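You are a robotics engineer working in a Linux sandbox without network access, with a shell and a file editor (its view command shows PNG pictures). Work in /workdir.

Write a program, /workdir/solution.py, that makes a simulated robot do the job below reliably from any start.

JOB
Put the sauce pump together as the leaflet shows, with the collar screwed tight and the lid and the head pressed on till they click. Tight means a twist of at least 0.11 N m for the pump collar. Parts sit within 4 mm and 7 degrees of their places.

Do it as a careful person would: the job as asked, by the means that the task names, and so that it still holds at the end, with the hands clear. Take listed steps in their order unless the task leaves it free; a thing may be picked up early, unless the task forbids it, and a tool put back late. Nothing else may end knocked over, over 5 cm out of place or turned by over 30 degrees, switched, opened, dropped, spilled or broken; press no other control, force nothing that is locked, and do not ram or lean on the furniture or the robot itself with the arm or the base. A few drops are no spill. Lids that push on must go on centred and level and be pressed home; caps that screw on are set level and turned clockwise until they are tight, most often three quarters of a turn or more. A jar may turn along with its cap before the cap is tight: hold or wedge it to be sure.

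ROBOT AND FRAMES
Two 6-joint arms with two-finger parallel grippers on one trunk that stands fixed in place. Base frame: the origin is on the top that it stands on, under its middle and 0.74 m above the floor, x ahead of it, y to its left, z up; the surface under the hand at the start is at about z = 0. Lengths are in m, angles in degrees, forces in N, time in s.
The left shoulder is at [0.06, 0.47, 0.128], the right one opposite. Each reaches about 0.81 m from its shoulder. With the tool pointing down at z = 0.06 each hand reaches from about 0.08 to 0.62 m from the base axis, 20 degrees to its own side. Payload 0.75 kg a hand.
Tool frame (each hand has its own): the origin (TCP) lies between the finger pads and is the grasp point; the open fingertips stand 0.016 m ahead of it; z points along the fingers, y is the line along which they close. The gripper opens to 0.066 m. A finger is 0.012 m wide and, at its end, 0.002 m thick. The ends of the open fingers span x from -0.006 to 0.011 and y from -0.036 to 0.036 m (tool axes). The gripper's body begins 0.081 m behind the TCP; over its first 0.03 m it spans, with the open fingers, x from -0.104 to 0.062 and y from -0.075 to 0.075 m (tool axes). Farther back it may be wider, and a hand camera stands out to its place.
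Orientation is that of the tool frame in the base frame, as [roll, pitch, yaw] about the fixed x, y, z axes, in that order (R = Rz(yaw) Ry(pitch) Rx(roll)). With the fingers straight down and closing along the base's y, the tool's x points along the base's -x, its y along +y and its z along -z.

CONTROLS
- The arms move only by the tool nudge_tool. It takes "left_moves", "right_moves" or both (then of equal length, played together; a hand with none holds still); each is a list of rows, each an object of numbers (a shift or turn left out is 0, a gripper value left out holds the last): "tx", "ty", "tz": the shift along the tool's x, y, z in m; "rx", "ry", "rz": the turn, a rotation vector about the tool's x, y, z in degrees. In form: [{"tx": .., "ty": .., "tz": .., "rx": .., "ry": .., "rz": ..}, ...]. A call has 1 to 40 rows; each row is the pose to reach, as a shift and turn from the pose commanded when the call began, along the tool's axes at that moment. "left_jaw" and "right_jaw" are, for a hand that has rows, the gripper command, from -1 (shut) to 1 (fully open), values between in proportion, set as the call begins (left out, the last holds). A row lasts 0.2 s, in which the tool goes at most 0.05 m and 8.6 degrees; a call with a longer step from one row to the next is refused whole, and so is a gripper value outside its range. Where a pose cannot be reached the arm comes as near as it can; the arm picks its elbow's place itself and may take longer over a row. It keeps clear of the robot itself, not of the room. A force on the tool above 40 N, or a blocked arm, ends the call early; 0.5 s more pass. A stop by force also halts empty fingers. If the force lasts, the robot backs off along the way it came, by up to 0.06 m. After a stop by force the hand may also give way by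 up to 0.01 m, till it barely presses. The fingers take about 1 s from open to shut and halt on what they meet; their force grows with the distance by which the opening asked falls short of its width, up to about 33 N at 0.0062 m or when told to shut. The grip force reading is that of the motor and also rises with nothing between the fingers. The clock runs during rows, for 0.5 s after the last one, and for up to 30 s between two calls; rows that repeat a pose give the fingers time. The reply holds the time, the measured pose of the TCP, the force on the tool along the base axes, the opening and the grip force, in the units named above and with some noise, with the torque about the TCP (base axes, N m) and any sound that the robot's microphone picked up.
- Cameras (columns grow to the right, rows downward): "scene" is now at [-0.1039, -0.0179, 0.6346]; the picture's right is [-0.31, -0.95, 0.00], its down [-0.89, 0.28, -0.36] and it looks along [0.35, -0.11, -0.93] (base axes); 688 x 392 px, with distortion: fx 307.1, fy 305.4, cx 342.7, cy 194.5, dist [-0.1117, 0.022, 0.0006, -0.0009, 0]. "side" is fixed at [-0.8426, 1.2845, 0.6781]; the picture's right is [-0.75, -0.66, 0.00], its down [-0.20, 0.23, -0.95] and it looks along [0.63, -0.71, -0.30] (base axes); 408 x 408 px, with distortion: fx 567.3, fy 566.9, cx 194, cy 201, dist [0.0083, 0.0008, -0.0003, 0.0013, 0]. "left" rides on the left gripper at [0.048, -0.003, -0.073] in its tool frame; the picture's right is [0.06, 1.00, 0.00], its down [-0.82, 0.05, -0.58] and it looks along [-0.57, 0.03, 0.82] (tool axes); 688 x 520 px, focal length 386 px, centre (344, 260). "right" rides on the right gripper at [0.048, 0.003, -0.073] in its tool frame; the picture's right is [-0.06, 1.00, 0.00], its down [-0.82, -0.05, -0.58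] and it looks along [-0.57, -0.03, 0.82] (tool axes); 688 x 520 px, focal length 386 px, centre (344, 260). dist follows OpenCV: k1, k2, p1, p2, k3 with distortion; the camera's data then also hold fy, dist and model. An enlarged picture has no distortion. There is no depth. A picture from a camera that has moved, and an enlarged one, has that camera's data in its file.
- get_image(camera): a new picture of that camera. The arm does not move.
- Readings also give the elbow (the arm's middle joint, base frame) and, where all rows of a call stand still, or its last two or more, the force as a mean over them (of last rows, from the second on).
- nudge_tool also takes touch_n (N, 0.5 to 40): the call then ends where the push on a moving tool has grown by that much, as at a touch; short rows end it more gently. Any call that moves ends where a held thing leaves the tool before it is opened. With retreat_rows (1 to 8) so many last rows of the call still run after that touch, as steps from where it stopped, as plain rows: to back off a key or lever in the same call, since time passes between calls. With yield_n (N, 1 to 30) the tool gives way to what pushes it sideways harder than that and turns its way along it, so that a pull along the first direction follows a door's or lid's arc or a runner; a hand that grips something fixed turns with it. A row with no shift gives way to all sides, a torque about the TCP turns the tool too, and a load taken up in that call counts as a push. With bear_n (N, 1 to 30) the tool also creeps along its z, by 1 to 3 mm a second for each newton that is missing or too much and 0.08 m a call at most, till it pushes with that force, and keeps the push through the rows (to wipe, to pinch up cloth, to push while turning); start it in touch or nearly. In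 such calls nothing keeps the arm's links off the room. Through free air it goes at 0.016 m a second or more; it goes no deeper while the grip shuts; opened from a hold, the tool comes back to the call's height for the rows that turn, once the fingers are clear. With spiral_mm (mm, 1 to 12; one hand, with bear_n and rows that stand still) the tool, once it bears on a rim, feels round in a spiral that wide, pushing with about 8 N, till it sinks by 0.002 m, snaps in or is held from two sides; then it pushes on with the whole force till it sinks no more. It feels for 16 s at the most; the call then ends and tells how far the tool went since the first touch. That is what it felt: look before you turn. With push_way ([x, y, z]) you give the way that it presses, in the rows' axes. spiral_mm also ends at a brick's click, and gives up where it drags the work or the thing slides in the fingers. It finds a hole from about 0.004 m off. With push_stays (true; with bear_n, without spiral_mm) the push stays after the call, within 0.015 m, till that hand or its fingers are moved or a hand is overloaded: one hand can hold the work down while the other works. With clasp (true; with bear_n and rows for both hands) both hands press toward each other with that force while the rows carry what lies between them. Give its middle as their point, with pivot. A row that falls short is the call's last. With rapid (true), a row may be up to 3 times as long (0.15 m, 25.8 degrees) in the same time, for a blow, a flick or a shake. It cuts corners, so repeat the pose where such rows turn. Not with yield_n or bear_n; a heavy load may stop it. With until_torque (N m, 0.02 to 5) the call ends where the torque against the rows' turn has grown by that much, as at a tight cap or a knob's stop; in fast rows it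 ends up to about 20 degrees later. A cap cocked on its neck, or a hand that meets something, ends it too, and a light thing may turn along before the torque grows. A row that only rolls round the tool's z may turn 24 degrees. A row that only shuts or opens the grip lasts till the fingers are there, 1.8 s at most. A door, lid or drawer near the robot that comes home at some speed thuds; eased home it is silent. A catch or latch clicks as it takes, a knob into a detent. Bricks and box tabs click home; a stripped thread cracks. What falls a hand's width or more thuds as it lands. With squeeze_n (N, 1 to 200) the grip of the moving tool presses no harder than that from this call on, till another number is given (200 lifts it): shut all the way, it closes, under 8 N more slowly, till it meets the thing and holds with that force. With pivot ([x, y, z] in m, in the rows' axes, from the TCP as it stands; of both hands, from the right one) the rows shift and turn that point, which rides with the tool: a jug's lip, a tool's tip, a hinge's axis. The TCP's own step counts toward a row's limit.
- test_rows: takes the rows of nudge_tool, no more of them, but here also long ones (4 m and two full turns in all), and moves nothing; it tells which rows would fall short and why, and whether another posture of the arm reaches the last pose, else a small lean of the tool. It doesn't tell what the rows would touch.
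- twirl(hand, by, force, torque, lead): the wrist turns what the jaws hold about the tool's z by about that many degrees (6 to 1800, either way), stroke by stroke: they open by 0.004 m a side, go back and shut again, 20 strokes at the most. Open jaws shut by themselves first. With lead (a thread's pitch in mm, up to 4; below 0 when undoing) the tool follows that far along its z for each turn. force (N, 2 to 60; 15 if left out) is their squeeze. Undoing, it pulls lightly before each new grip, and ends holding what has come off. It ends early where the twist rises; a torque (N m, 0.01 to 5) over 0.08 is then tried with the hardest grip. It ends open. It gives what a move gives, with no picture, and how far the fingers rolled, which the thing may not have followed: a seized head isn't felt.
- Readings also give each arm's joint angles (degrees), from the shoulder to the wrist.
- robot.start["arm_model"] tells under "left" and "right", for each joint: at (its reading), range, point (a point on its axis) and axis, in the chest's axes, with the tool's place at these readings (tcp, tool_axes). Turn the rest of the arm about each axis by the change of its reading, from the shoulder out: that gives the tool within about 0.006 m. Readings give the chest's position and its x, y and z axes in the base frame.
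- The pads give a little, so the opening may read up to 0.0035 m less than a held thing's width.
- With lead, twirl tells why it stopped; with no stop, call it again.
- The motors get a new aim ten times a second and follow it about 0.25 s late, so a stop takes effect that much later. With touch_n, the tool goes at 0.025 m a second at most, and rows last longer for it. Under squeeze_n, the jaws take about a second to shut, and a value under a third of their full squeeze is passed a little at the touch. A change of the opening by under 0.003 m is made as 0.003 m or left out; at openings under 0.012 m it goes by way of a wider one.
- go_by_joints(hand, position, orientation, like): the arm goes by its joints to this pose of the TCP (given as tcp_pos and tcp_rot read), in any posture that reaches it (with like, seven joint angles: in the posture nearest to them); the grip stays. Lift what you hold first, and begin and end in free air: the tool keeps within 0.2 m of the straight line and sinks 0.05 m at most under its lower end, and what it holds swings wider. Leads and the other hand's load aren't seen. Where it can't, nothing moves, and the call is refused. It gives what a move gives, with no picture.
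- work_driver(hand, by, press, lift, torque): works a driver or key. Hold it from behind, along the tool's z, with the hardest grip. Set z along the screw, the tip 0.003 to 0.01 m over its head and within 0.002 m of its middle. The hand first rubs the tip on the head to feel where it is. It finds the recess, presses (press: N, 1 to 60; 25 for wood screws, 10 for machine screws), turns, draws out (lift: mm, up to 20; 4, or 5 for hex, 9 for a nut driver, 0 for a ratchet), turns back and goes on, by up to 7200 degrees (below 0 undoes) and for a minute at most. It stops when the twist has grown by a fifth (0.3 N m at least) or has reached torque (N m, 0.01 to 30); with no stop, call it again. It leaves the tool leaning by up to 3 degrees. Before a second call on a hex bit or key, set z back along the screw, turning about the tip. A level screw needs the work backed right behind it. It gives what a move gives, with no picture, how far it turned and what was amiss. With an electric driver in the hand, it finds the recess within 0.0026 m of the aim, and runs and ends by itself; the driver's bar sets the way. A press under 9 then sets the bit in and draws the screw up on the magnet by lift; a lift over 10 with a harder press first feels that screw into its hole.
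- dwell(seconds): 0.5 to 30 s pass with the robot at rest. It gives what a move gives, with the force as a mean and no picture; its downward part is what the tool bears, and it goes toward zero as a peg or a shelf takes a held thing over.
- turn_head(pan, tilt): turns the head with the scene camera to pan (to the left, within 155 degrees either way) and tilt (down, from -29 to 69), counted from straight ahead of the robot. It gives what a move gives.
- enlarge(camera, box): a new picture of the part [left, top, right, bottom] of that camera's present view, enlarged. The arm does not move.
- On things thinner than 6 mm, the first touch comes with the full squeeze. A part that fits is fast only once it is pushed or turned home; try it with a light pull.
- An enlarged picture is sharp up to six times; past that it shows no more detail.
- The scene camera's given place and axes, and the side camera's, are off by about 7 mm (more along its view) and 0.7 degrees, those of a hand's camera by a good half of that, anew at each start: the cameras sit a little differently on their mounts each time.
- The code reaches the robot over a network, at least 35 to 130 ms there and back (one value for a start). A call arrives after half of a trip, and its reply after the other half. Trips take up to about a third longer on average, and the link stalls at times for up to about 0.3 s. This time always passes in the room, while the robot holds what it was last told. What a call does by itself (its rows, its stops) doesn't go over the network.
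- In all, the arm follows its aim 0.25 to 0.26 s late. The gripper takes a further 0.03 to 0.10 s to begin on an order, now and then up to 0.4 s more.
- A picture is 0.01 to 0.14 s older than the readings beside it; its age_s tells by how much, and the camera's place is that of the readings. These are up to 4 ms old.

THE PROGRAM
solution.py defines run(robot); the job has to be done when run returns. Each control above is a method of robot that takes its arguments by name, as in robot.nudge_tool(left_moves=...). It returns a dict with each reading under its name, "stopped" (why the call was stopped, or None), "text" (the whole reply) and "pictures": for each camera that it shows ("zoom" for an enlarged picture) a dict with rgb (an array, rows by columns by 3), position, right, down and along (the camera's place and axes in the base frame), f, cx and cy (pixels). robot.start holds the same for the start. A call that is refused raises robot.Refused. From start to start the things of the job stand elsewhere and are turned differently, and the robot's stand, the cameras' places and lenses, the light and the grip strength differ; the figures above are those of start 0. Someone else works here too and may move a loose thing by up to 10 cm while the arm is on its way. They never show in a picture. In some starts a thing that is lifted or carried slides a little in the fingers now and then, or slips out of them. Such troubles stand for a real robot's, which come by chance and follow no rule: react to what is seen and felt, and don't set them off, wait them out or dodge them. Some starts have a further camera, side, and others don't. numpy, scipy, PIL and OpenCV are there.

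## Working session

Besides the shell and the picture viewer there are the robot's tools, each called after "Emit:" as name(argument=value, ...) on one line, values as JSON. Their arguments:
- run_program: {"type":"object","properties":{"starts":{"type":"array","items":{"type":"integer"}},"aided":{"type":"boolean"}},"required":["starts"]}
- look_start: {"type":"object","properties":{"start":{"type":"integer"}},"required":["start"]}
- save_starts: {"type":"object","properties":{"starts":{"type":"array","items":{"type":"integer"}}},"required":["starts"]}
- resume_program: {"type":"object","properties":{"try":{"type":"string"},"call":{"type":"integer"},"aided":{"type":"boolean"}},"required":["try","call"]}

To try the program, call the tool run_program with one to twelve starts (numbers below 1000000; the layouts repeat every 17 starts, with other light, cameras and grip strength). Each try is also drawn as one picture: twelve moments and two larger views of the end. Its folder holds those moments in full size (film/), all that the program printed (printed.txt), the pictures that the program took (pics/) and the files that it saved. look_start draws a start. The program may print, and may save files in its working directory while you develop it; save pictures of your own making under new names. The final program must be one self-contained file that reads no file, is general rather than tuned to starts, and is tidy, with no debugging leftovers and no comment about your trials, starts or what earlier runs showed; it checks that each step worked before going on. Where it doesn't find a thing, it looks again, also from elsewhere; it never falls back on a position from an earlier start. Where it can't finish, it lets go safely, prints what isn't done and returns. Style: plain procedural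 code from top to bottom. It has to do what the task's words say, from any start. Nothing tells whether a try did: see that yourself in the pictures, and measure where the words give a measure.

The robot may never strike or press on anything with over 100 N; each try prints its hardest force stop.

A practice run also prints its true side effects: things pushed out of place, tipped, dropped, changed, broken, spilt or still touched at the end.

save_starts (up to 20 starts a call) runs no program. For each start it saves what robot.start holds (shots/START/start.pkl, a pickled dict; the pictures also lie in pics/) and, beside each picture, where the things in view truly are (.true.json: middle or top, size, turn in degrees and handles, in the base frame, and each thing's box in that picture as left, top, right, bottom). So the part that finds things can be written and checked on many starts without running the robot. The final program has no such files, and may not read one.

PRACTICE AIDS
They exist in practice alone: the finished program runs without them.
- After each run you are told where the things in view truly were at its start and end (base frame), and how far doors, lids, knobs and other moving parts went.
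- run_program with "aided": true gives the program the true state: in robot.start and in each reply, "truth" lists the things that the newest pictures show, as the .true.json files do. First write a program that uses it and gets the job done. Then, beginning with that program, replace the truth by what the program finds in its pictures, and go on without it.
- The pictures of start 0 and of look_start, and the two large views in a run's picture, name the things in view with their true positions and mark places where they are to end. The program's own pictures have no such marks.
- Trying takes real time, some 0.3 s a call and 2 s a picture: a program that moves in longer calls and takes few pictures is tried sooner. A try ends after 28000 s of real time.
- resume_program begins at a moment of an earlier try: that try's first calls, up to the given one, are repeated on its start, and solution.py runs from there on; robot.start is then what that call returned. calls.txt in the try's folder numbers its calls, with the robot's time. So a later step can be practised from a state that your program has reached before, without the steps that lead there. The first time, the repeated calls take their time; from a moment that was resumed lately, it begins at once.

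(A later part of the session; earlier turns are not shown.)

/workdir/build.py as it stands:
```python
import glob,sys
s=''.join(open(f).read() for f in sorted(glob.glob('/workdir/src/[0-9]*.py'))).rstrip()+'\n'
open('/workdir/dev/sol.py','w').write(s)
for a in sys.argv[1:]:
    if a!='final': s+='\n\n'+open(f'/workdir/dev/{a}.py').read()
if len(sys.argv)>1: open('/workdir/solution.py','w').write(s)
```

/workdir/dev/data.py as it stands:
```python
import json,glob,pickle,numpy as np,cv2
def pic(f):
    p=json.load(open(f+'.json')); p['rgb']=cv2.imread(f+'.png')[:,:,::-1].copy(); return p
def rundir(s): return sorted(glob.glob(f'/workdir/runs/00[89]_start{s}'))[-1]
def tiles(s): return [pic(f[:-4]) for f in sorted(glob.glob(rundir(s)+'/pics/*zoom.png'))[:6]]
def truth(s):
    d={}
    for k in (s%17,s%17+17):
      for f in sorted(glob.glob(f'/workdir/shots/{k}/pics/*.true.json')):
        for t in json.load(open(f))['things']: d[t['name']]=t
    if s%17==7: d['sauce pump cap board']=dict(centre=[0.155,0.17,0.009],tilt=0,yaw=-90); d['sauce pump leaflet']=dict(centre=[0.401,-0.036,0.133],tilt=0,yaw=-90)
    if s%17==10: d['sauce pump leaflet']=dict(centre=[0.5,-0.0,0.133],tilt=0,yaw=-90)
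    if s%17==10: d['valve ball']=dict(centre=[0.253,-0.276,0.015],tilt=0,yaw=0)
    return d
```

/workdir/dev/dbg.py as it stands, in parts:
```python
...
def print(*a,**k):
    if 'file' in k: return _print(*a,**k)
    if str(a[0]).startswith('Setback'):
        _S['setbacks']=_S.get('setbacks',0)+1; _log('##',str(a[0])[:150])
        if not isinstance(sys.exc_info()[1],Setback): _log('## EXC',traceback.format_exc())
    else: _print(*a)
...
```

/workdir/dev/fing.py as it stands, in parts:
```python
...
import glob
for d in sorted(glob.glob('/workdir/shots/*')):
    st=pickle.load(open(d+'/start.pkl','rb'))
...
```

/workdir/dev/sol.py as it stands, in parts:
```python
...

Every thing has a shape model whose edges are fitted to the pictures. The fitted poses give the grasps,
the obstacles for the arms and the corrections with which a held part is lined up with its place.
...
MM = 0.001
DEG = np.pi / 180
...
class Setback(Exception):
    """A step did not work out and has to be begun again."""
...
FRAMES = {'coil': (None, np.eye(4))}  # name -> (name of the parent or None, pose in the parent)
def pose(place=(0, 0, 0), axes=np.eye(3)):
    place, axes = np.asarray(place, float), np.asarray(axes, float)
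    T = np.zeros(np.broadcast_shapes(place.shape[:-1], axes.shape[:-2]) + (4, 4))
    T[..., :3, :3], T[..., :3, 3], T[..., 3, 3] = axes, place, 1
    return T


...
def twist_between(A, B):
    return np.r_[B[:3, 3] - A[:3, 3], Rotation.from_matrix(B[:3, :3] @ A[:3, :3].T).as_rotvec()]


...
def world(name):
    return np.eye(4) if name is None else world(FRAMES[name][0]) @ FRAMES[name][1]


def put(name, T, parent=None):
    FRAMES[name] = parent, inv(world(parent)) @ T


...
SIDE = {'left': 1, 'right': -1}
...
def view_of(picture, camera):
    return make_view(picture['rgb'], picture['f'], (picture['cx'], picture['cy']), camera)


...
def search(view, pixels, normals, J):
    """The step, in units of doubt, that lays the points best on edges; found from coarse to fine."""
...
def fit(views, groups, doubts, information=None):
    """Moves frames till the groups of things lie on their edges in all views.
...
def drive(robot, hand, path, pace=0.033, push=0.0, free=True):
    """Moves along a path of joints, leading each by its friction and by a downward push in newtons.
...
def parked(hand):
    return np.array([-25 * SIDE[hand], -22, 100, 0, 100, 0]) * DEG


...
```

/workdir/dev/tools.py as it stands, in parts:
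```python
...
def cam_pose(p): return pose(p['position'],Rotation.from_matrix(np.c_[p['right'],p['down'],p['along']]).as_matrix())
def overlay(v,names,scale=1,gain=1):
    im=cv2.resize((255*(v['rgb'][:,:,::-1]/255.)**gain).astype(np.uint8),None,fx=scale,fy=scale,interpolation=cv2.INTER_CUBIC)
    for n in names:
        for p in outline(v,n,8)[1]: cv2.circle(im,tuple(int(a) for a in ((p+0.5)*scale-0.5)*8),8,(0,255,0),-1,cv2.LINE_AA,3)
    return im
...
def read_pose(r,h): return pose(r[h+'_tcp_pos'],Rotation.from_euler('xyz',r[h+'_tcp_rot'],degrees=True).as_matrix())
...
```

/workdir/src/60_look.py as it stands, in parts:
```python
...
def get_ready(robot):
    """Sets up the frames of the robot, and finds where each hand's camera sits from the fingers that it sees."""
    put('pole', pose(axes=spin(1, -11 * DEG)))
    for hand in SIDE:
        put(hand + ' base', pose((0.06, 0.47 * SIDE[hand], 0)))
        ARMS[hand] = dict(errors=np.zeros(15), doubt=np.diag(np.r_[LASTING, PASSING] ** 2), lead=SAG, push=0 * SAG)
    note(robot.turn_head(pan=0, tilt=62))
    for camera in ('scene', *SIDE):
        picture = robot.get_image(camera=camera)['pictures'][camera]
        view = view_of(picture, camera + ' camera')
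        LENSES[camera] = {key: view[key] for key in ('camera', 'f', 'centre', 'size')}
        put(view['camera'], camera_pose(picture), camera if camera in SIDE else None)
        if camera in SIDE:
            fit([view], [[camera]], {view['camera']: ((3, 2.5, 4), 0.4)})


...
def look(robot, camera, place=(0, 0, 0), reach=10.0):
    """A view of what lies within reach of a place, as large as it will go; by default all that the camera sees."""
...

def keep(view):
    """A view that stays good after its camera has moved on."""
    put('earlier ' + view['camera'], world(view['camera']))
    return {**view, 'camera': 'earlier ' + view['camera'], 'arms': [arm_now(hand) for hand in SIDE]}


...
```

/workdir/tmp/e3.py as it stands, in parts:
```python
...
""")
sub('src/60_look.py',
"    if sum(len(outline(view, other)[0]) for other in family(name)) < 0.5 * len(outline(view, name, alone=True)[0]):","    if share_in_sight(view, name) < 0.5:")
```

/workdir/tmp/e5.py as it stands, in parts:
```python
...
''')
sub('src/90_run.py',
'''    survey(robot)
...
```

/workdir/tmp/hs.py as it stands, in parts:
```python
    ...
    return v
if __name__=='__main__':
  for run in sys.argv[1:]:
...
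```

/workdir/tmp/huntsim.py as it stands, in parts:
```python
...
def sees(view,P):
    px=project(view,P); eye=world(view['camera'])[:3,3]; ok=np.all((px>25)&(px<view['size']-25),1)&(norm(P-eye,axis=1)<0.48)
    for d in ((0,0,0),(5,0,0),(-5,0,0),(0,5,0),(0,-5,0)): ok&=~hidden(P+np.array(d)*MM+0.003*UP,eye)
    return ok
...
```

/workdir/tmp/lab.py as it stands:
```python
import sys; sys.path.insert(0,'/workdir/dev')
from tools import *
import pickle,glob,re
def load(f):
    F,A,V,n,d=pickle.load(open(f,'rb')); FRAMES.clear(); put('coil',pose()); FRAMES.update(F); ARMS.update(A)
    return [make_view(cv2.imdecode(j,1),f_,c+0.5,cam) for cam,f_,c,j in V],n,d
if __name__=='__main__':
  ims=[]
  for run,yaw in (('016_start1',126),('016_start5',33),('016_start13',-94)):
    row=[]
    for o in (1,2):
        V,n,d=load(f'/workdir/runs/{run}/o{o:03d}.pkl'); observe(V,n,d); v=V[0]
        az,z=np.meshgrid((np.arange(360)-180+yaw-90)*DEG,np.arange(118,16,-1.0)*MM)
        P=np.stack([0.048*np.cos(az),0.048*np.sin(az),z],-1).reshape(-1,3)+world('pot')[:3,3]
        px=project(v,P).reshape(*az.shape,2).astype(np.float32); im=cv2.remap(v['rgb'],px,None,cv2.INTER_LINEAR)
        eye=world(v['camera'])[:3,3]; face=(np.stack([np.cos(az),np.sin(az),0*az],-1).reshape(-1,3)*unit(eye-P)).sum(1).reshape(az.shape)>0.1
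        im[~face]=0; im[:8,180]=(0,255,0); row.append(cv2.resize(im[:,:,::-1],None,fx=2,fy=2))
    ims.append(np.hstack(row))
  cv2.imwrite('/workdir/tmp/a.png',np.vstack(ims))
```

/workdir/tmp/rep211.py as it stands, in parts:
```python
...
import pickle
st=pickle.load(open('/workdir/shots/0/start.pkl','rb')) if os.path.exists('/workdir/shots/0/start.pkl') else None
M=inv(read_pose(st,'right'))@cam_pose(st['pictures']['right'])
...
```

```bash
cd /workdir/tmp && ls ../runs/033_start427/pics | head -20 | tr '\n' ' '; cat > fc.py <<'E'
from lab import *
import json,os
rows=[]
for r in sorted(glob.glob('/workdir/runs/02[3-8]_*')+glob.glob('/workdir/runs/03[013]_*')):
    if not os.path.exists(r+'/o001.pkl'): continue
    F=pickle.load(open(r+'/o001.pkl','rb'))[0]
    out=[]
    for h in SIDE:
        T=F[h+' camera'][1]; out+=[*(T[:3,3]*1000),*(Rotation.from_matrix(T[:3,:3]).as_rotvec()/DEG)]
    rows.append((r.split('/')[-1],out))
A=np.array([x[1] for x in rows]); m=np.median(A,0); print(m); print(A.std(0))
for (n,o) in rows:
    d=o-m
    if np.abs(d[[0,1,2,6,7,8]]).max()>5 or '427' in n: print(n,d.round(1))
V,n,d=load('/workdir/runs/033_start427/o041.pkl'); a=overlay(V[1],['right','ball','works board'],1.25,0.6)
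c=json.load(open('/workdir/runs/033_start427/pics/004_right.json')); c['rgb']=cv2.imread('/workdir/runs/033_start427/pics/004_right.png')[:,:,::-1].copy()
b=overlay(view_of(c,'right camera'),['right'],1.25,0.6)
cv2.imwrite('/workdir/tmp/cat.jpg',np.hstack([b,a]))
E
python3 fc.py
```

```text
000_left.json 000_left.png 000_right.json 000_right.png 000_scene.json 000_scene.png 000_side.json 000_side.png 002_scene.json 002_scene.png 003_left.json 003_left.png 004_right.json 004_right.png 008_zoom.json 008_zoom.png 009_zoom.json 009_zoom.png 010_zoom.json 010_zoom.png [ 48.55  -2.04 -73.78 -27.79 -26.53  83.57  48.65   2.17 -73.44 -27.   -28.15  90.26]
[2.87 1.72 3.93 0.53 0.47 0.28 3.06 1.76 4.5  0.53 0.54 0.29]
023_start35 [-5.   2.5  4.4 -0.6 -0.1 -0.4 -1.3 -0.3  1.6 -0.2 -0.2  0.1]
023_start39 [ 1.3  1.5 -7.2 -0.3  0.2  0.2  1.5 -0.7 -2.8 -0.2 -0.3  0.4]
024_start52 [-3.2 -1.6  5.   0.1 -0.9  0.1 -6.9 -1.6 11.4 -0.8 -1.1 -0.3]
024_start55 [ 3.3 -0.  -5.9  0.3  0.6  0.6  0.7  2.  -5.3 -0.3  0.5 -0.2]
024_start56 [ 0.2 -0.4 -8.1 -0.1 -0.1  0.1  3.1  1.5 -2.2  0.4  0.3 -0. ]
024_start57 [-1.1  1.3  2.6 -0.   0.1 -0.  -4.6  0.4  9.6 -0.9 -0.2 -0.2]
025_start102 [ 3.8 -3.5 -7.2  0.8 -0.5  0.1 -1.  -1.3  3.4  0.7 -0.5  0.3]
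025_start103 [-2.4 -0.6  4.  -0.2 -0.5 -0.1 -3.7 -0.7  7.8 -0.4 -0.4  0.3]
025_start104 [-3.4  3.4  1.3 -1.1  0.2 -0.5  0.  -0.4 -8.3 -0.1 -0.5 -0.4]
025_start105 [-5.9  0.8 10.4 -1.2 -0.4 -0.3  2.4  0.6 -0.8  0.1  0.4 -0. ]
025_start111 [ 3.7  0.5  1.4  0.5  0.2 -0.   3.9  0.9 -8.2  0.2  0.6 -0. ]
025_start112 [ 1.2  0.  -4.3  0.1  0.1  0.5  2.2 -4.  -6.5  0.6 -0.7 -0.1]
025_start113 [-2.5 -1.2  6.7  0.1 -0.4 -0.   7.7 -0.2 -6.1  0.6  0.8  1.1]
026_start118 [ 1.4  1.1 -0.3  0.1  0.4  0.1  5.3 -2.2  3.3  1.2  0.1  0.1]
026_start123 [-3.8 -0.7  1.4 -0.3 -1.  -0.3 -2.5  5.1  8.9 -1.2  0.7  0.1]
026_start134 [ 2.6  3.5 -7.4 -0.3  0.8  0.2 -5.1 -1.4  0.6 -0.5 -1.3  0.7]
026_start139 [-3.  -1.7  2.6  0.1 -0.7  0.   5.4 -1.5 -3.5  0.5 -0.   0.2]
026_start152 [ 0.4  2.6 -2.7 -0.4  0.5  0.1  2.7  0.3 -6.8  0.1 -0.1  0.2]
027_start172 [ 0.   0.4  3.8  0.1  0.5 -0.5 -0.4 -1.5 -6.5  0.2 -0.6  0. ]
027_start179 [-3.6 -2.3  3.9  0.2 -0.6  0.   0.6  3.2 -5.6 -0.3  0.1 -0.3]
027_start180 [-0.2 -0.5 -2.3 -0.1 -0.1  0.1  2.5 -1.4 -6.6  0.7 -0.5  0.2]
027_start184 [-1.8  1.4 -1.  -0.5 -0.4  0.2  0.2 -1.8  8.1  0.9 -0.8  0.1]
028_start310 [-1.5  2.3 -1.1 -0.6 -0.1  0.1  4.6  0.1 -7.3  0.6  0.5  0.3]
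028_start344 [ 4.  -1.9 -7.8  0.3 -0.2  0.1 -1.1 -3.1  6.   0.7 -0.6  0.1]
030_start207 [-0.2 -1.  -2.5  0.3 -0.5  0.2 -4.4  1.1  6.1 -0.8 -0.4 -0.5]
030_start228 [-1.1 -0.4  4.8 -0.1 -0.1  0.1  5.7 -0.8 -5.6  0.8  0.4  0.2]
031_start216 [ 3.8  1.8 -3.  -0.2  1.1 -0.  -0.6  0.   7.   0.   0.4 -0.2]
031_start218 [ 4.1  0.2 -7.9  0.   0.4  0.9 -1.5  0.3  3.3 -0.2  0.1  0. ]
031_start221 [ 2.6  3.  -0.5 -0.6  0.9 -0.2 -6.1  0.4  6.8 -0.3 -0.9  0.2]
031_start224 [ 6.1  0.1 -4.5  0.6  0.5 -0.4 -3.3 -3.6  5.5  0.1 -1.4  0.2]
031_start245 [-5.4  1.2  3.9 -1.4 -0.5 -0.1 -3.6  0.6  2.1 -0.2 -0.1  0.1]
033_start425 [-3.2  2.5  1.9 -0.6  0.1 -0.2  0.1 -2.1  5.4  0.9 -0.5  0.3]
033_start427 [ 4.8 -1.  -7.2  0.6  0.6 -0.1  2.5 -1.5  0.8  0.3  0.2 -0.7]
033_start441 [-1.8  1.2  5.3 -0.  -0.3 -0.4 -3.9 -0.4  3.7 -0.3 -0.1  0.4]
033_start459 [-7.3 -0.6  4.5 -0.8 -1.   0.1 -3.7  2.1  3.4 -0.7 -0.3 -0.3]
033_start476 [-0.2 -0.9  5.5  0.8 -0.3  0.1  0.7 -0.6  0.7  0.3 -0.  -0.3]
```

View /workdir/tmp/cat.jpg

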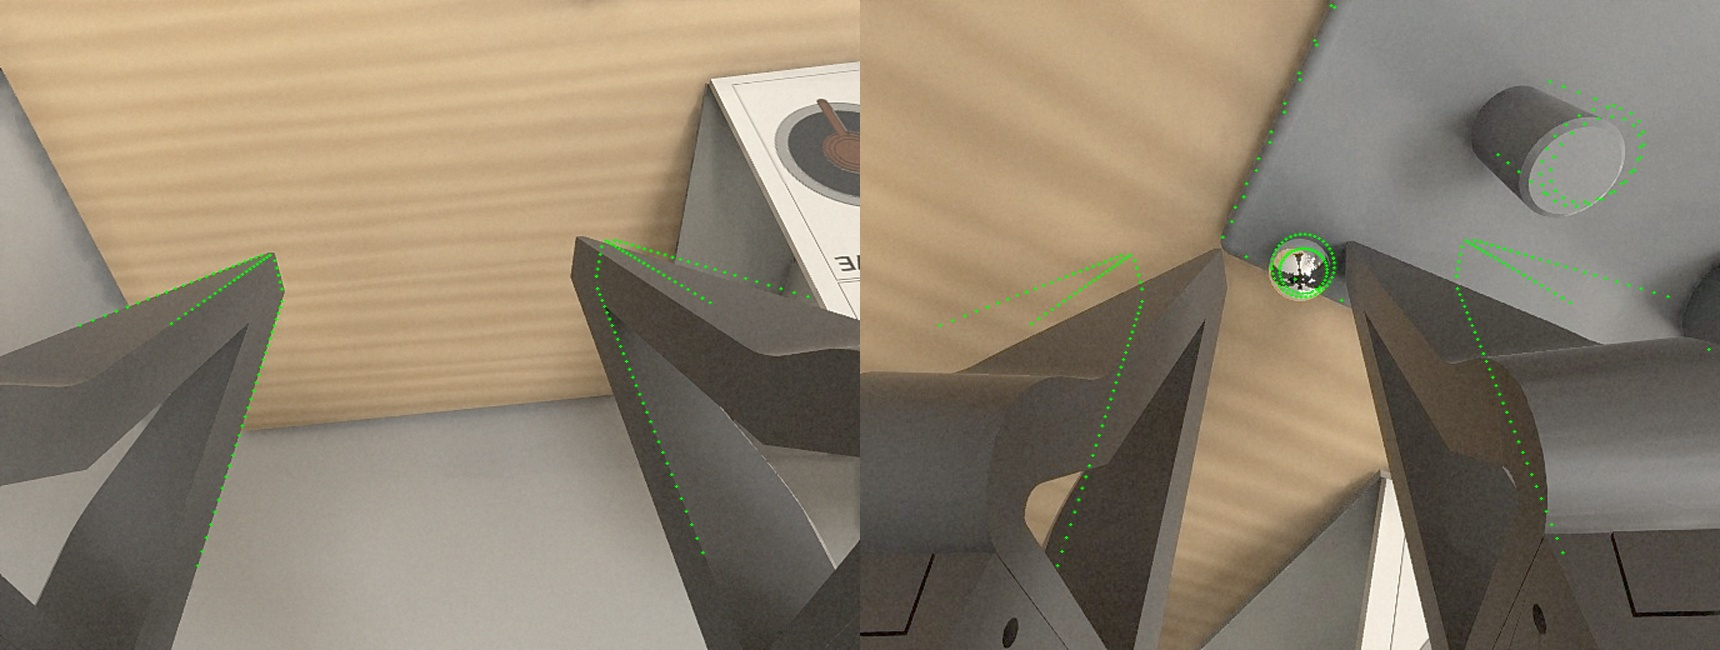

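```bash
cd /workdir/tmp && cat > fc2.py <<'E'
from hs import *
st=pickle.load(open('/workdir/shots/0/start.pkl','rb'))
M={h:inv(read_pose(st,h))@cam_pose(st['pictures'][h]) for h in SIDE}
def cases():
    seen=set()
    for r in sorted(glob.glob('/workdir/runs/0*_start*'))[::-1]+sorted(glob.glob('/workdir/shots/*')):
        s=int(r.split('/')[-1].split('start')[-1])
        if s in seen: continue
        seen.add(s)
        for h in SIDE:
            f=sorted(glob.glob(f'{r}/pics/00?_{h}.json'))
            f=[x for x in f if os.path.exists(x[:-4]+'png')]
            if f: yield s,h,f[0][:-5]
def get(h,f):
    c=json.load(open(f+'.json')); c['rgb']=cv2.imread(f+'.png')[:,:,::-1].copy()
    put(h,pose()); put(h+' camera',M[h],h); return view_of(c,h+' camera')
if __name__=='__main__':
  R=[]
  for s,h,f in list(cases())[int(sys.argv[1])::2]:
    v=get(h,f); rows=[]
    for scale in [1]*8+[1.6]*8:
        put(h+' camera',M[h],h)
        q=fit([v],[[h]],{h+' camera':(scale*np.array([3,2.5,4]),0.4)})[0][0,0]
        rows.append([q,*twist_between(M[h],world(h+' camera'))/([MM]*3+[DEG]*3)])
    R.append((s,h,f,np.array(rows)))
  pickle.dump(R,open(f'fc2_{sys.argv[1]}.pkl','wb'))
E
time (python3 fc2.py 0 & python3 fc2.py 1; wait); python3 - <<'E'
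import pickle,numpy as np
np.set_printoptions(precision=2,suppress=True,linewidth=190)
R=pickle.load(open('fc2_0.pkl','rb'))+pickle.load(open('fc2_1.pkl','rb')); print(len(R))
best=np.array([r[3][r[3][:,0].argmax()] for r in R]); print('best q',np.sort(best[:,0])[:10],np.median(best[:,0])); print(best.mean(0),best.std(0),np.abs(best).max(0))
for (s,h,f,a),b in zip(R,best):
    off=np.linalg.norm(a[:,1:4]-b[1:4],axis=1)
    if (off>2).any(): print(s,h,b,'bad',(off[:8]>2).sum(),(off[8:]>2).sum(),'q',a[off>2,0].max().round(2),'off',off.max().round(1))
E
```

```text
270
best q [0.74 0.75 0.75 0.76 0.77 0.77 0.77 0.77 0.77 0.77] 0.8621025938523121
[ 0.86  0.66  0.56 -0.99 -0.01  0.09 -0.12] [0.04 2.88 1.75 4.27 0.5  0.45 0.28] [ 0.95  8.02  5.44 10.45  1.46  1.14  0.92]
427 left [ 0.76  6.2  -0.29 -7.16  0.35  0.86 -0.31] bad 1 0 q 0.68 off 10.6
224 left [ 0.77  7.54  0.9  -4.44  0.52  0.78 -0.61] bad 1 0 q 0.66 off 10.8
206 left [ 0.83  7.37 -2.3  -6.52  1.18  0.84 -0.01] bad 1 0 q 0.72 off 9.9
52 right [ 0.78 -6.6  -1.26  9.66 -0.01 -1.   -0.24] bad 3 0 q 0.51 off 7.4
real	1m42.591s
user	3m10.759s
sys	0m8.941s
```

```bash
cd /workdir && python3 - <<'E'
s=open('src/60_look.py').read()
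old='''    """Sets up the frames of the robot, and finds where each hand's camera sits from the fingers that it sees."""
'''
assert old in s; s=s.replace(old,'''    """Sets up the frames of the robot and its cameras."""
''')
old='''        if camera in SIDE:
            fit([view], [[camera]], {view['camera']: ((3, 2.5, 4), 0.4)})
'''
assert old in s; s=s.replace(old,'')
old='''def keep(view):
'''
new='''def place_camera(robot, hand):
    """Finds where a hand's camera sits from the open fingers that it sees. The best of several fits counts."""
    view, camera = look(robot, hand), hand + ' camera'
    before, results = FRAMES[camera], []
    for scale in np.linspace(1, 1.8, 8):
        quality = fit([view], [[hand]], {camera: (scale * np.array([3, 2.5, 4]), 0.4)})[0][0, 0]
        results.append((quality, FRAMES[camera]))
        FRAMES[camera] = before
    quality, placed = max(results, key=lambda result: result[0])
    if quality < 0.6:
        raise Setback(f'the fingers of the {hand} hand do not show clearly')
    FRAMES[camera] = placed


def keep(view):
'''
assert old in s; s=s.replace(old,new)
open('src/60_look.py','w').write(s)
s=open('src/90_run.py').read()
old='''    for hand in SIDE:
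        drive(robot, hand, [parked(hand)])
'''
new='''    for hand in SIDE:
        place_camera(robot, hand)
        drive(robot, hand, [parked(hand)])
'''
assert old in s; open('src/90_run.py','w').write(s.replace(old,new))
E
sed -n 335,400p runs/033_start429/log.txt | cut -c1-210
```

```text
 757/1397 c471     settle left [-1.2 -1.4 -0.5] 1.2 -> [-1.3  0.1  0.8] 1.3 in 1
 758/1398 c472     jaws {'left_jaw': -1.0, 'squeeze_n': 200} 0.0343 0.066
 758/1398 c472    lift head
 760/1401 c473     settle left [ 0.   0.  45.6] 0.0 -> [-0.2  0.2  4. ] 0.3 in 1
 760/1403 c474    obs 71 head [72] pot [81] | head [ 0.6 -0.6  0. ] 1.5 | left [ 0.3 -0.2  0.2] 0.2 | pot [-0.2 -0.   0. ] 0.0 
 760/1403 c474   insert head
 773/1417 c476    drive left n2 push 0 want [  55.6 -130.8  201.3] short [ 1.  -0.3 -0.3] F [-8.6, 11.5, -6.2] w 34.2 q [ -51.   29.   52.  -45.   95. -100.]
 777/1425 c477    drive right n2 push 0 want [-21.5 255.8  44.3] short [-3.4  2.8  6.7] F [-4.6, -6.1, -4.1] w 66.0 q [ 52. -10.  88.  20.  70. -34.]
 777/1425 c477    line_up head (left,scene,right)
 777/1433 c480     obs 72 head [77 72 78] pot [75 79 72] | head [ 0.6 -0.4  1.3] 1.7 | left [ 0.5 -0.4  1.8] 1.4 | right [ 0.9 -1.  -0.4] 0.3 | pot [-1.   0.6  0. ] 0.0 
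 786/1442 c482     settle left [ -1.2   0.7 -15.7] 2.0 -> [-0.5  0.3 -0.1] 0.4 in 2
 786/1454 c485     obs 73 head [79 75 79] pot [76 79 73] | head [-0.6  0.8 -0.5] 0.3 | left [-0.6  0.9 -0.4] 0.2 | right [ 0.1 -0.4 -0.5] 0.1 | pot [-0.2  0.2  0. ] 0.0 
 802/1478 c493     settle left [-0.1 -0.4 -6.7] 0.6 -> [ 0.6 -0.3 -0.8] 0.6 in 8
 802/1499 c496     obs 74 head [80 75 79] pot [77 80 72] | head [0.2 0.2 0.1] 0.4 | left [0.1 0.2 0.2] 0.1 | right [-0.1  0.  -0.1] 0.1 | pot [-0.2  0.1  0. ] 0.0 
 802/1500 c496    sink head 0.007
 810/1508 c497    press head
 811/1511 c498        truth plunger [0.263, -0.003, 0.176] yaw 75.0 tilt 3
 811/1511 c498     drive left n1 push 6 want [ 0. -0.  0.] short [-2.4 -2.7  3.3] F [4.2, -6.3, 8.8] w 34.1 z [0.234]
 813/1513 c499     drive left n1 push 8 want [-2.4 -2.7 -0. ] short [-3.6 -4.1  1.1] F [2.1, -3.2, 15.8] w 34.1 z [0.233]
 814/1516 c500     drive left n1 push 11 want [-3.6 -4.1 -0. ] short [-3.1 -5.   0.3] F [0.0, -2.3, 20.0] w 34.1 z [0.233]
 816/1518 c501     drive left n1 push 14 want [-3.1 -5.  -0. ] short [-2.7 -5.8  0.6] F [-7.8, 5.6, 17.9] w 34.1 z [0.232]
 817/1521 c502        TEXT nudge_tool ['heard: snap'] None
 817/1521 c502     drive left n1 push 16 want [-2.7 -5.8 -0. ] short [-2.9 -6.1  4.8] F [-1.2, -5.6, 24.0] w 33.9 z [0.227]
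 820/1526 c504       truth plunger [0.262, -0.003, 0.176] yaw 75.0 tilt 3
 820/1526 c504       truth head [0.286, 0.005, 0.228] yaw 103.0 tilt 1
 820/1526 c504    jaws {'left_jaw': 0.3} 0.0429 0.066
 822/1529 c505       truth head [0.286, 0.007, 0.228] yaw 105.0 tilt 7
 822/1529 c505   is_seated head
 827/1533 c506    drive left n1 push 0 want [-13.2  51.1  42.3] short [-1.  -1.3 -3.1] F [6.0, -5.6, 2.4] w 42.9 q [-50.  -2.  87. -31.  68.  13.]
 827/1556 c509    obs 75 head [81 74 75] pot [73 65 64] | head [1.5 4.6 0.6] 6.4 | left [0.4 0.7 0.2] 0.5 | right [-0.1  0.1 -0. ] 0.0 | pot [0. 0. 0.] 0.0 
 827/1556 c509   SEAT head False [1.9 2.4 0.8] [-6.2 -1.   1.2]
 827/1556 c509  ## Setback: the head does not sit in its place
 827/1556 c509  recover
 835/1560 c510  install head
 835/1560 c510   survey
 839/1563 c511    drive right n2 push 0 want [  19.3 -254.2  -41.1] short [-2.3 -3.1 -3.7] F [4.0, 2.4, 4.0] w 66.0 q [ 25. -22. 100.   0. 100.   0.]
 842/1566 c512    drive left n1 push 0 want [ 12.  287.8 -16.9] short [-1.9  1.1 -1.8] F [6.4, -2.4, 4.4] w 42.9 q [-25. -22. 100.   0. 100.   0.]
 842/1575 c521   is_seated head
 848/1578 c522    drive left n1 push 0 want [ -28.  -252.7   44.9] short [-1.2 -1.3  7.4] F [-3.3, 5.8, -3.8] w 42.9 q [-52. -11.  88. -20.  70.  33.]
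 852/1580 c523    drive right n2 push 0 want [-25.7 254.   42.3] short [-0.9  0.8  8.4] F [-4.0, -6.4, -4.7] w 66.0 q [ 52. -10.  88.  20.  70. -33.]
 852/1594 c526    obs 76 head [81 75 75] pot [73 65 67] | head [1.3 4.4 0.6] 6.4 | left [-0.1  0.3  0. ] 0.3 | right [ 0.5 -0.9 -1. ] 0.3 | pot [-0.2 -0.1  0. ] 0.0 
 852/1594 c526   SEAT head False [2.  2.3 0.9] [-6.2 -1.   1.2]
 861/1600 c527   drive left n1 push 0 want [ 25.9 253.2 -40.8] short [-1.   2.3 -2.2] F [5.0, -3.0, 5.1] w 42.9 q [-25. -22. 100.   0. 100.   0.]
 865/1602 c528   drive right n2 push 0 want [  23.  -255.5  -37.8] short [-0.4 -1.8 -4.2] F [0.3, 0.7, -4.0] w 66.0 q [ 25. -22. 100.   0. 100.   0.]
 865/1602 c528   point_spout
 871/1608 c529    drive left n2 push 0 want [ -26.6 -353.4  -17.5] short [-2.  -0.3  9.9] F [-3.4, 11.6, -5.1] w 42.9 q [-70.  17.  61.   8.  85. -40.]
 871/1612 c530    obs 77 head [71] pot [72] | head [-0.2 -0.2 -0.1] 0.4 | left [-0.4  0.4 -0.1] 0.8 | pot [-0.1  0.   0. ] 0.0 
 871/1614 c530    close_on left head 2809
 874/1616 c531     jaws {'left_jaw': 0.61} 0.0529 0.066
 876/1617 c532     settle left [ 1.2 -0.2  0.8] 2.3 -> [-0.7  2.2  0.4] 0.5 in 1
 879/1619 c534     settle left [  8.   -6.6 -33.5] 0.5 -> [0.3 0.9 1. ] 0.3 in 2
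 879/1624 c535     obs 78 head [71 72] pot [73 68] | head [-0.   0.1  0. ] 0.2 | left [ 0.1  0.2 -0.2] 0.1 | pot [-0. -0.  0.] 0.0 
 879/1624 c535     settle left [0.1 0.7 1.2] 0.3 -> [0.1 0.7 1.2] 0.3 in 0
 883/1627 c536     jaws {'left_jaw': -1.0, 'squeeze_n': 200} 0.0341 0.066
 885/1631 c537       truth plunger [0.262, -0.004, 0.176] yaw 74.0 tilt 1
 885/1631 c537    settle left [ 0.3 -2.3 -0.2] 7.0 -> [0.6 1.2 0.1] 0.9 in 1
 887/1634 c538    jaws {'left_jaw': 0.31} 0.043 0.066
 889/1636 c539   is_seated head
 893/1638 c540    drive right n2 push 0 want [-25.  255.3  39.3] short [-3.1  0.2  3.1] F [-3.4, -5.0, -4.2] w 66.0 q [ 52. -10.  88.  20.  70. -33.]
 896/1641 c541    drive left n1 push 0 want [12.1 74.5 32.3] short [-1.8 -1.  -2.4] F [5.8, -7.5, 4.4] w 43.0 q [-49.  -2.  87. -31.  68.  14.]
 896/1648 c544    obs 79 head [81 73 74] pot [79 64 63] | head [1.8 0.7 0.9] 0.5 | left [0.4 0.6 0.6] 0.2 | right [ 0.5 -1.1 -0.8] 0.3 | pot [0.2 0.2 0. ] 0.0 
 896/1648 c544   SEAT head True [1.8 0.2 0.7] [-0.1 -0.4  0.3]
 896/1648 c544  clear_away
 906/1653 c545   drive right n2 push 0 want [  21.4 -254.9  -43. ] short [ 0.1 -3.2 -3.5] F [5.8, 2.5, 4.2] w 66.0 q [ 25. -22. 100.   0. 100.   0.]
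 909/1655 c546   drive left n1 push 0 want [  9.9 287.2 -16.2] short [ 2.2 -0.6 -0.8] F [5.3, -2.6, 4.1] w 43.0 q [-25. -22. 100.   0. 100.   0.]
 909/1655 c546  FINAL pot [0.262, -0.004, 0.059] y102.0 t0; barrel [0.262, -0.005, 0.094] y56.0 t0; ball [0.261, -0.004, 0.041] y-71.0 t56; spring [0.262, -0.004, 0.089] y50.0 t180; plunger [0.262, -0.004, 0.17
```

```bash
cd /workdir && sed -n 130,146p runs/033_start436/log.txt | cut -c1-330; echo; sed -n 106,130p runs/033_start441/log.txt | cut -c1-200; echo; sed -n 346,362p runs/033_start441/log.txt | cut -c1-200; grep -h "find ball" runs/033_start4{25,42,59,76}/log.txt | cut -c1-90
```

```text
 226/ 474 c169    jaws {'right_jaw': -0.37} 0.0479 0.0207
 228/ 476 c170   is_seated ball
 232/ 480 c171    drive left n1 push 0 want [  7.1 263.   50.9] short [ 0.7  0.7 -2.5] F [-1.1, -1.0, -5.1] w 47.9 q [-25. -22. 100.   0. 100.   0.]
 237/ 484 c172    drive right n1 push 0 want [-21.8   3.3 -10.8] short [ 1.  -1.1 -0.9] F [4.5, 15.8, 4.5] w 20.7 q [ 75.  26.  58. -18.  97. -88.]
 237/ 485 c173    obs 27 pot [78] pot [78] | pot [0.1 0.3 0. ] 0.0 | right [-0.4 -0.3 -0.3] 0.4 err [ 5.2 -1.2 -0. ]
 237/ 486 c174    -> is_seated True cpu 0.6
 237/ 486 c174   SEAT ball True [0. 0. 0.] [-0. -0. -0.]
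 237/ 486 c174  install spring
 237/ 486 c174   survey
 244/ 491 c175    drive right n1 push 0 want [  45.6 -348.6   79.6] short [-2.5  1.  -8.3] F [4.3, 3.8, 4.2] w 20.7 q [ 25. -22. 100.   0. 100.   0.]
 244/ 501 c184   fetch spring
 257/ 521 c185       TEXT nudge_tool ["right hand out of reach, approached as far as the arm can: row 23 (row 23: the arm would meet the robot's body; short by 0.005 m and 2.0 degrees)"] None
 257/ 521 c185  ## Setback: the right arm fell short of its aim
 257/ 521 c185  recover
 259/ 523 c186  install spring
 259/ 523 c186   survey
 264/ 527 c187    drive right n2 push 0 want [ 145.  -307.5  239.8] short [-0.1 -3.1 -4.5] F [5.5, 2.5, 5.3] w 20.7 q [ 25. -22. 100.   0. 100.   0.]

 194/ 390 c139    drive left n1 push 0 want [-20.9 310.6  46.2] short [-3.9 -0.3 -1.8] F [5.4, -3.4, 4.4] w 47.0 q [-25. -22. 100.   0. 100.   0.]
 194/ 401 c148   fetch ball
 200/ 406 c149    drive right n2 push 0 want [  66.2  147.8 -221.1] short [-1.6  0.2  1.3] F [2.0, 0.9, 3.0] w 53.7 q [ 41.  11. 108.  -0.  62.  41.]
 200/ 409 c150    obs 22 ball [53] pot [0] | ball [-0.3 -0.   0.1] 0.0 | right [-1.   0.9 -1.4] 1.4 err [-1.2 -0.6 -0.5]
 200/ 414 c150    close_on right ball 45
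 203/ 415 c151     jaws {'right_jaw': -0.15} 0.047 0.0278
 205/ 417 c152     settle right [ 0.7 -0.6 -4.1] 1.4 -> [-0.8 -0.5 -1.4] 1.1 in 1
 208/ 421 c154     settle right [ -0.8  -0.5 -37.4] 1.1 -> [1.8 0.1 0.1] 0.3 in 2
 208/ 423 c155     obs 23 ball [52 52] pot [0 0] | ball [-0.   0.1  0.5] 0.0 | right [-0.8  0.5  0.1] 0.4 err [-1.2 -0.5  0. ]
 221/ 439 c163     settle right [ 2.6 -0.3  0.5] 0.6 -> [ 5.5 -7.  -0.1] 2.4 in 8
 221/ 439 c163  ## Setback: the fingers do not get to the ball
 221/ 439 c163  recover
 224/ 442 c165   jaws {'right_jaw': 0.12} 0.047 0.0365
 226/ 444 c166  install ball
 226/ 444 c166   survey
 228/ 445 c167    drive left n1 push 0 want [-3.1 -2.1 -1.3] short [1.3 0.  2. ] F [-3.7, 3.5, -5.6] w 47.0 q [-25. -22. 100.   0. 100.   0.]
 231/ 447 c168    drive right n2 push 0 want [ -61.3 -150.4  223.4] short [-0.6  1.4 -5.3] F [4.2, 4.4, 3.5] w 36.7 q [ 25. -22. 100.   0. 100.   0.]
 231/ 457 c177   fetch ball
 239/ 462 c178    drive right n2 push 0 want [  61.   151.1 -225.8] short [6.7 2.  4.5] F [-0.1, 0.5, 3.7] w 36.7 q [ 42.  11. 107.   0.  62. -33.]
 239/ 464 c179    obs 24 ball [43] pot [66] | ball [ 0.8 -2.3  0.2] 0.0 | right [-1.5 -0.9 -0.3] 0.3 | pot [-0.4  2.7  0. ] 0.0 err [-1.5 -4.4  0.2]
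 239/ 467 c179    close_on right ball 525
 241/ 468 c180     jaws {'right_jaw': -0.15} 0.047 0.0278
 244/ 470 c182     settle right [ 9.7  0.7 -2.8] 1.1 -> [-0.1 -0.3  1.5] 0.2 in 2
 247/ 473 c184     settle right [ -0.1  -0.3 -34.5] 0.2 -> [-0.4 -0.5 -0.5] 0.2 in 2
 247/ 475 c185     obs 25 ball [43 50] pot [66 68] | ball [-0.  -0.1  0.6] 0.0 | right [-0.7  0.5 -0.7] 0.2 | pot [0.  0.3 0. ] 0.0 err [-1.6 -4.7  0.8]

 785/1416 c500    drive right n1 push 0 want [ -60.6 -226.2  103.8] short [-2.4 -0.7 -4.6] F [5.6, 2.8, 5.0] w 65.9 q [ 25. -22. 100.   0. 100.   0.]
 785/1416 c500    LABEL 72 179 true -178.0
 785/1416 c500   fetch head
 791/1420 c501       truth head [0.359, 0.041, 0.016] yaw -158.0 tilt 0
 791/1420 c501    drive left n1 push 0 want [  67.5 -271.9 -225.8] short [-0.8 -3.8  5.9] F [-7.1, 5.2, 0.2] w 57.5 q [-40.  25.  92. -33.  62.  93.]
 791/1423 c502    obs 73 head [11] pot [70] | head [ 13.7 -42.7  -1.4] 178.0 | left [-3.7 -0.6 -0.9] 0.6 | pot [-1.9 -1.2  0. ] 0.0 
 791/1423 c502  ## Setback: the head is not where it was
 791/1423 c502  recover
 795/1425 c503  install head
 795/1425 c503   survey
 800/1428 c504    drive left n1 push 0 want [-66.7 269.8 235.9] short [ 1.3 -1.3 -3.7] F [5.5, -1.9, 4.3] w 57.5 q [-25. -22. 100.   0. 100.   0.]
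 800/1435 c513    find head True 0.54 [364.2  35.   15.7] lean 0 true [0.359, 0.041, 0.016] 0
 800/1435 c513   read_label
 807/1439 c515    drive left n1 push 0 want [  42.3 -345.7  -99.4] short [-1.7 -3.4 10.9] F [-7.3, 9.3, -3.8] w 57.5 q [-50.  25.  66. -26.  80.  72.]
 807/1441 c516    obs 74 pot [69] pot [69] | pot [-0.4 -0.   0. ] 0.0 | left [-0.  -0.3  1.1] 0.3 err [ 3.8 -4.2 -0. ]
 813/1445 c517    drive left n1 push 0 want [-42.2 341.3 105.4] short [-3.3 -0.5 -3.5] F [5.1, -3.2, 3.5] w 57.5 q [-25. -22. 100.   0. 100.   0.]
 817/1447 c518    drive right n1 push 0 want [ 59.9 232.  -99.8] short [-1.9  1.5 10. ] F [-8.2, -6.4, -2.9] w 65.9 q [ 36.  17.  79.  30.  90. -58.]
   6/  23 c15   find ball False 0.08
  24/  58 c30    find ball False 0.08 true [0.237, -0.319, 0.007] 0
 100/ 218 c79    find ball False 0.06 true [0.237, -0.319, 0.007] 0
 216/ 469 c161    find ball False 0.06 true [0.237, -0.319, 0.007] 0
 222/ 475 c163    find ball True 0.57 [ 236.7 -317.8    6.5] lean 0 true [0.237, -0.319, 0
   6/  28 c15   find ball False 0.06 true [0.237, -0.319, 0.007] 0
  29/  64 c30    find ball False 0.08 true [0.237, -0.319, 0.007] 0
 106/ 209 c81    find ball False 0.11 true [0.237, -0.319, 0.007] 0
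 208/ 433 c156    find ball False 0.05 true [0.237, -0.319, 0.007] 0
 214/ 441 c158    find ball True 0.61 [ 241.9 -313.3    6.5] lean 0 true [0.237, -0.319, 0
   6/  26 c15   find ball False 0.07 true [0.237, -0.319, 0.007] 0
  23/  64 c30    find ball False 0.05 true [0.237, -0.319, 0.007] 0
 103/ 222 c80    find ball False 0.05 true [0.237, -0.319, 0.007] 0
 198/ 428 c144    find ball False 0.05 true [0.237, -0.319, 0.007] 0
 206/ 435 c146    find ball False 0.04 true [0.237, -0.319, 0.007] 0
 215/ 447 c149    find ball False 0.09 true [0.237, -0.319, 0.007] 0
 218/ 452 c151    find ball False 0.13 true [0.237, -0.319, 0.007] 0
 231/ 464 c154    find ball True 0.67 [ 243.7 -317.3    6.5] lean 0 true [0.237, -0.319, 0
   6/  30 c15   find ball False 0.06 true [0.237, -0.319, 0.007] 0
  29/  64 c30    find ball False 0.06 true [0.237, -0.319, 0.007] 0
 113/ 222 c84    find ball False 0.04 true [0.237, -0.319, 0.007] 0
 206/ 423 c150    find ball False 0.04 true [0.237, -0.319, 0.007] 0
 212/ 428 c152    find ball False 0.10 true [0.237, -0.319, 0.007] 0
 218/ 435 c154    find ball False 0.04 true [0.237, -0.319, 0.007] 0
 222/ 441 c156    find ball True 0.58 [ 241.  -316.5    6.5] lean 0 true [0.237, -0.319, 0
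```

```bash
cd /workdir && python3 - <<'E'
import re,glob,numpy as np
e=[];f2=[]
for f in sorted(glob.glob('runs/02[5-8]_*/log.txt')+glob.glob('runs/03[013]_*/log.txt')):
    t=open(f).read()
    for m in re.finditer(r'LABEL \d+ (\S+) true (\S+)',t):
        if m[2]!='nan': e.append((round((float(m[1])-float(m[2])+180)%360-180),f.split('/')[1]))
    m=re.search(r'FINAL.*pot \[.*?\] y(\S+) .*head \[(.*?)\] y(\S+) t(\d+)',t)
    if m and float(m[2].split(',')[2])>0.2: f2.append((round((float(m[3])-float(m[1])+180)%360-180),int(m[4]),f.split('/')[1]))
print(len(e),np.unique([x[0] for x in e],return_counts=True),[x for x in e if abs(x[0])>2])
print(len(f2),np.unique([x[0] for x in f2],return_counts=True),np.unique([x[1] for x in f2],return_counts=True),[x for x in f2 if abs(x[0])>3 or x[1]>3])
E
cd tmp; cat > bd2.py <<'E'
from lab import *
import data,os
out=[]
for r in sorted(glob.glob('/workdir/runs/02[3-8]_*')+glob.glob('/workdir/runs/03[013]_*')):
    if not os.path.exists(r+'/o001.pkl'): continue
    F=pickle.load(open(r+'/o001.pkl','rb'))[0]; s=int(r.split('start')[1]); TR=data.truth(s); row=[]
    for n in ('works board','cap board','leaflet'):
        if n not in F: row.append(999); continue
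        T=F[n][1]; tr=TR.get('sauce pump '+n)
        row.append(np.nan if tr is None else round((np.arctan2(T[1,0],T[0,0])/DEG-tr['yaw']-90+180)%360-180))
    out.append((r.split('/')[-1],row))
print(len(out),[o for o in out if np.nanmax(np.abs(o[1]))>3])
E
python3 bd2.py
```

```text
67 (array([-3, -2, -1,  0,  1,  2]), array([ 8,  5, 16, 15, 18,  5])) [(-3, '025_start104'), (-3, '025_start105'), (-3, '026_start152'), (-3, '027_start169'), (-3, '031_start220'), (-3, '033_start428'), (-3, '033_start441'), (-3, '033_start441')]
64 (array([-3, -2, -1,  0,  1,  2]), array([ 4,  8, 11, 23, 13,  5])) (array([0, 1, 2, 3, 4]), array([ 4, 30, 20,  9,  1])) [(-1, 4, '026_start116')]
73 [('030_start204', [0, 180, -1]), ('031_start220', [1, 180, 1])]
```

```bash
cd /workdir && python3 build.py dbg && cp -r src src_v33
```

```text
(no output)
```

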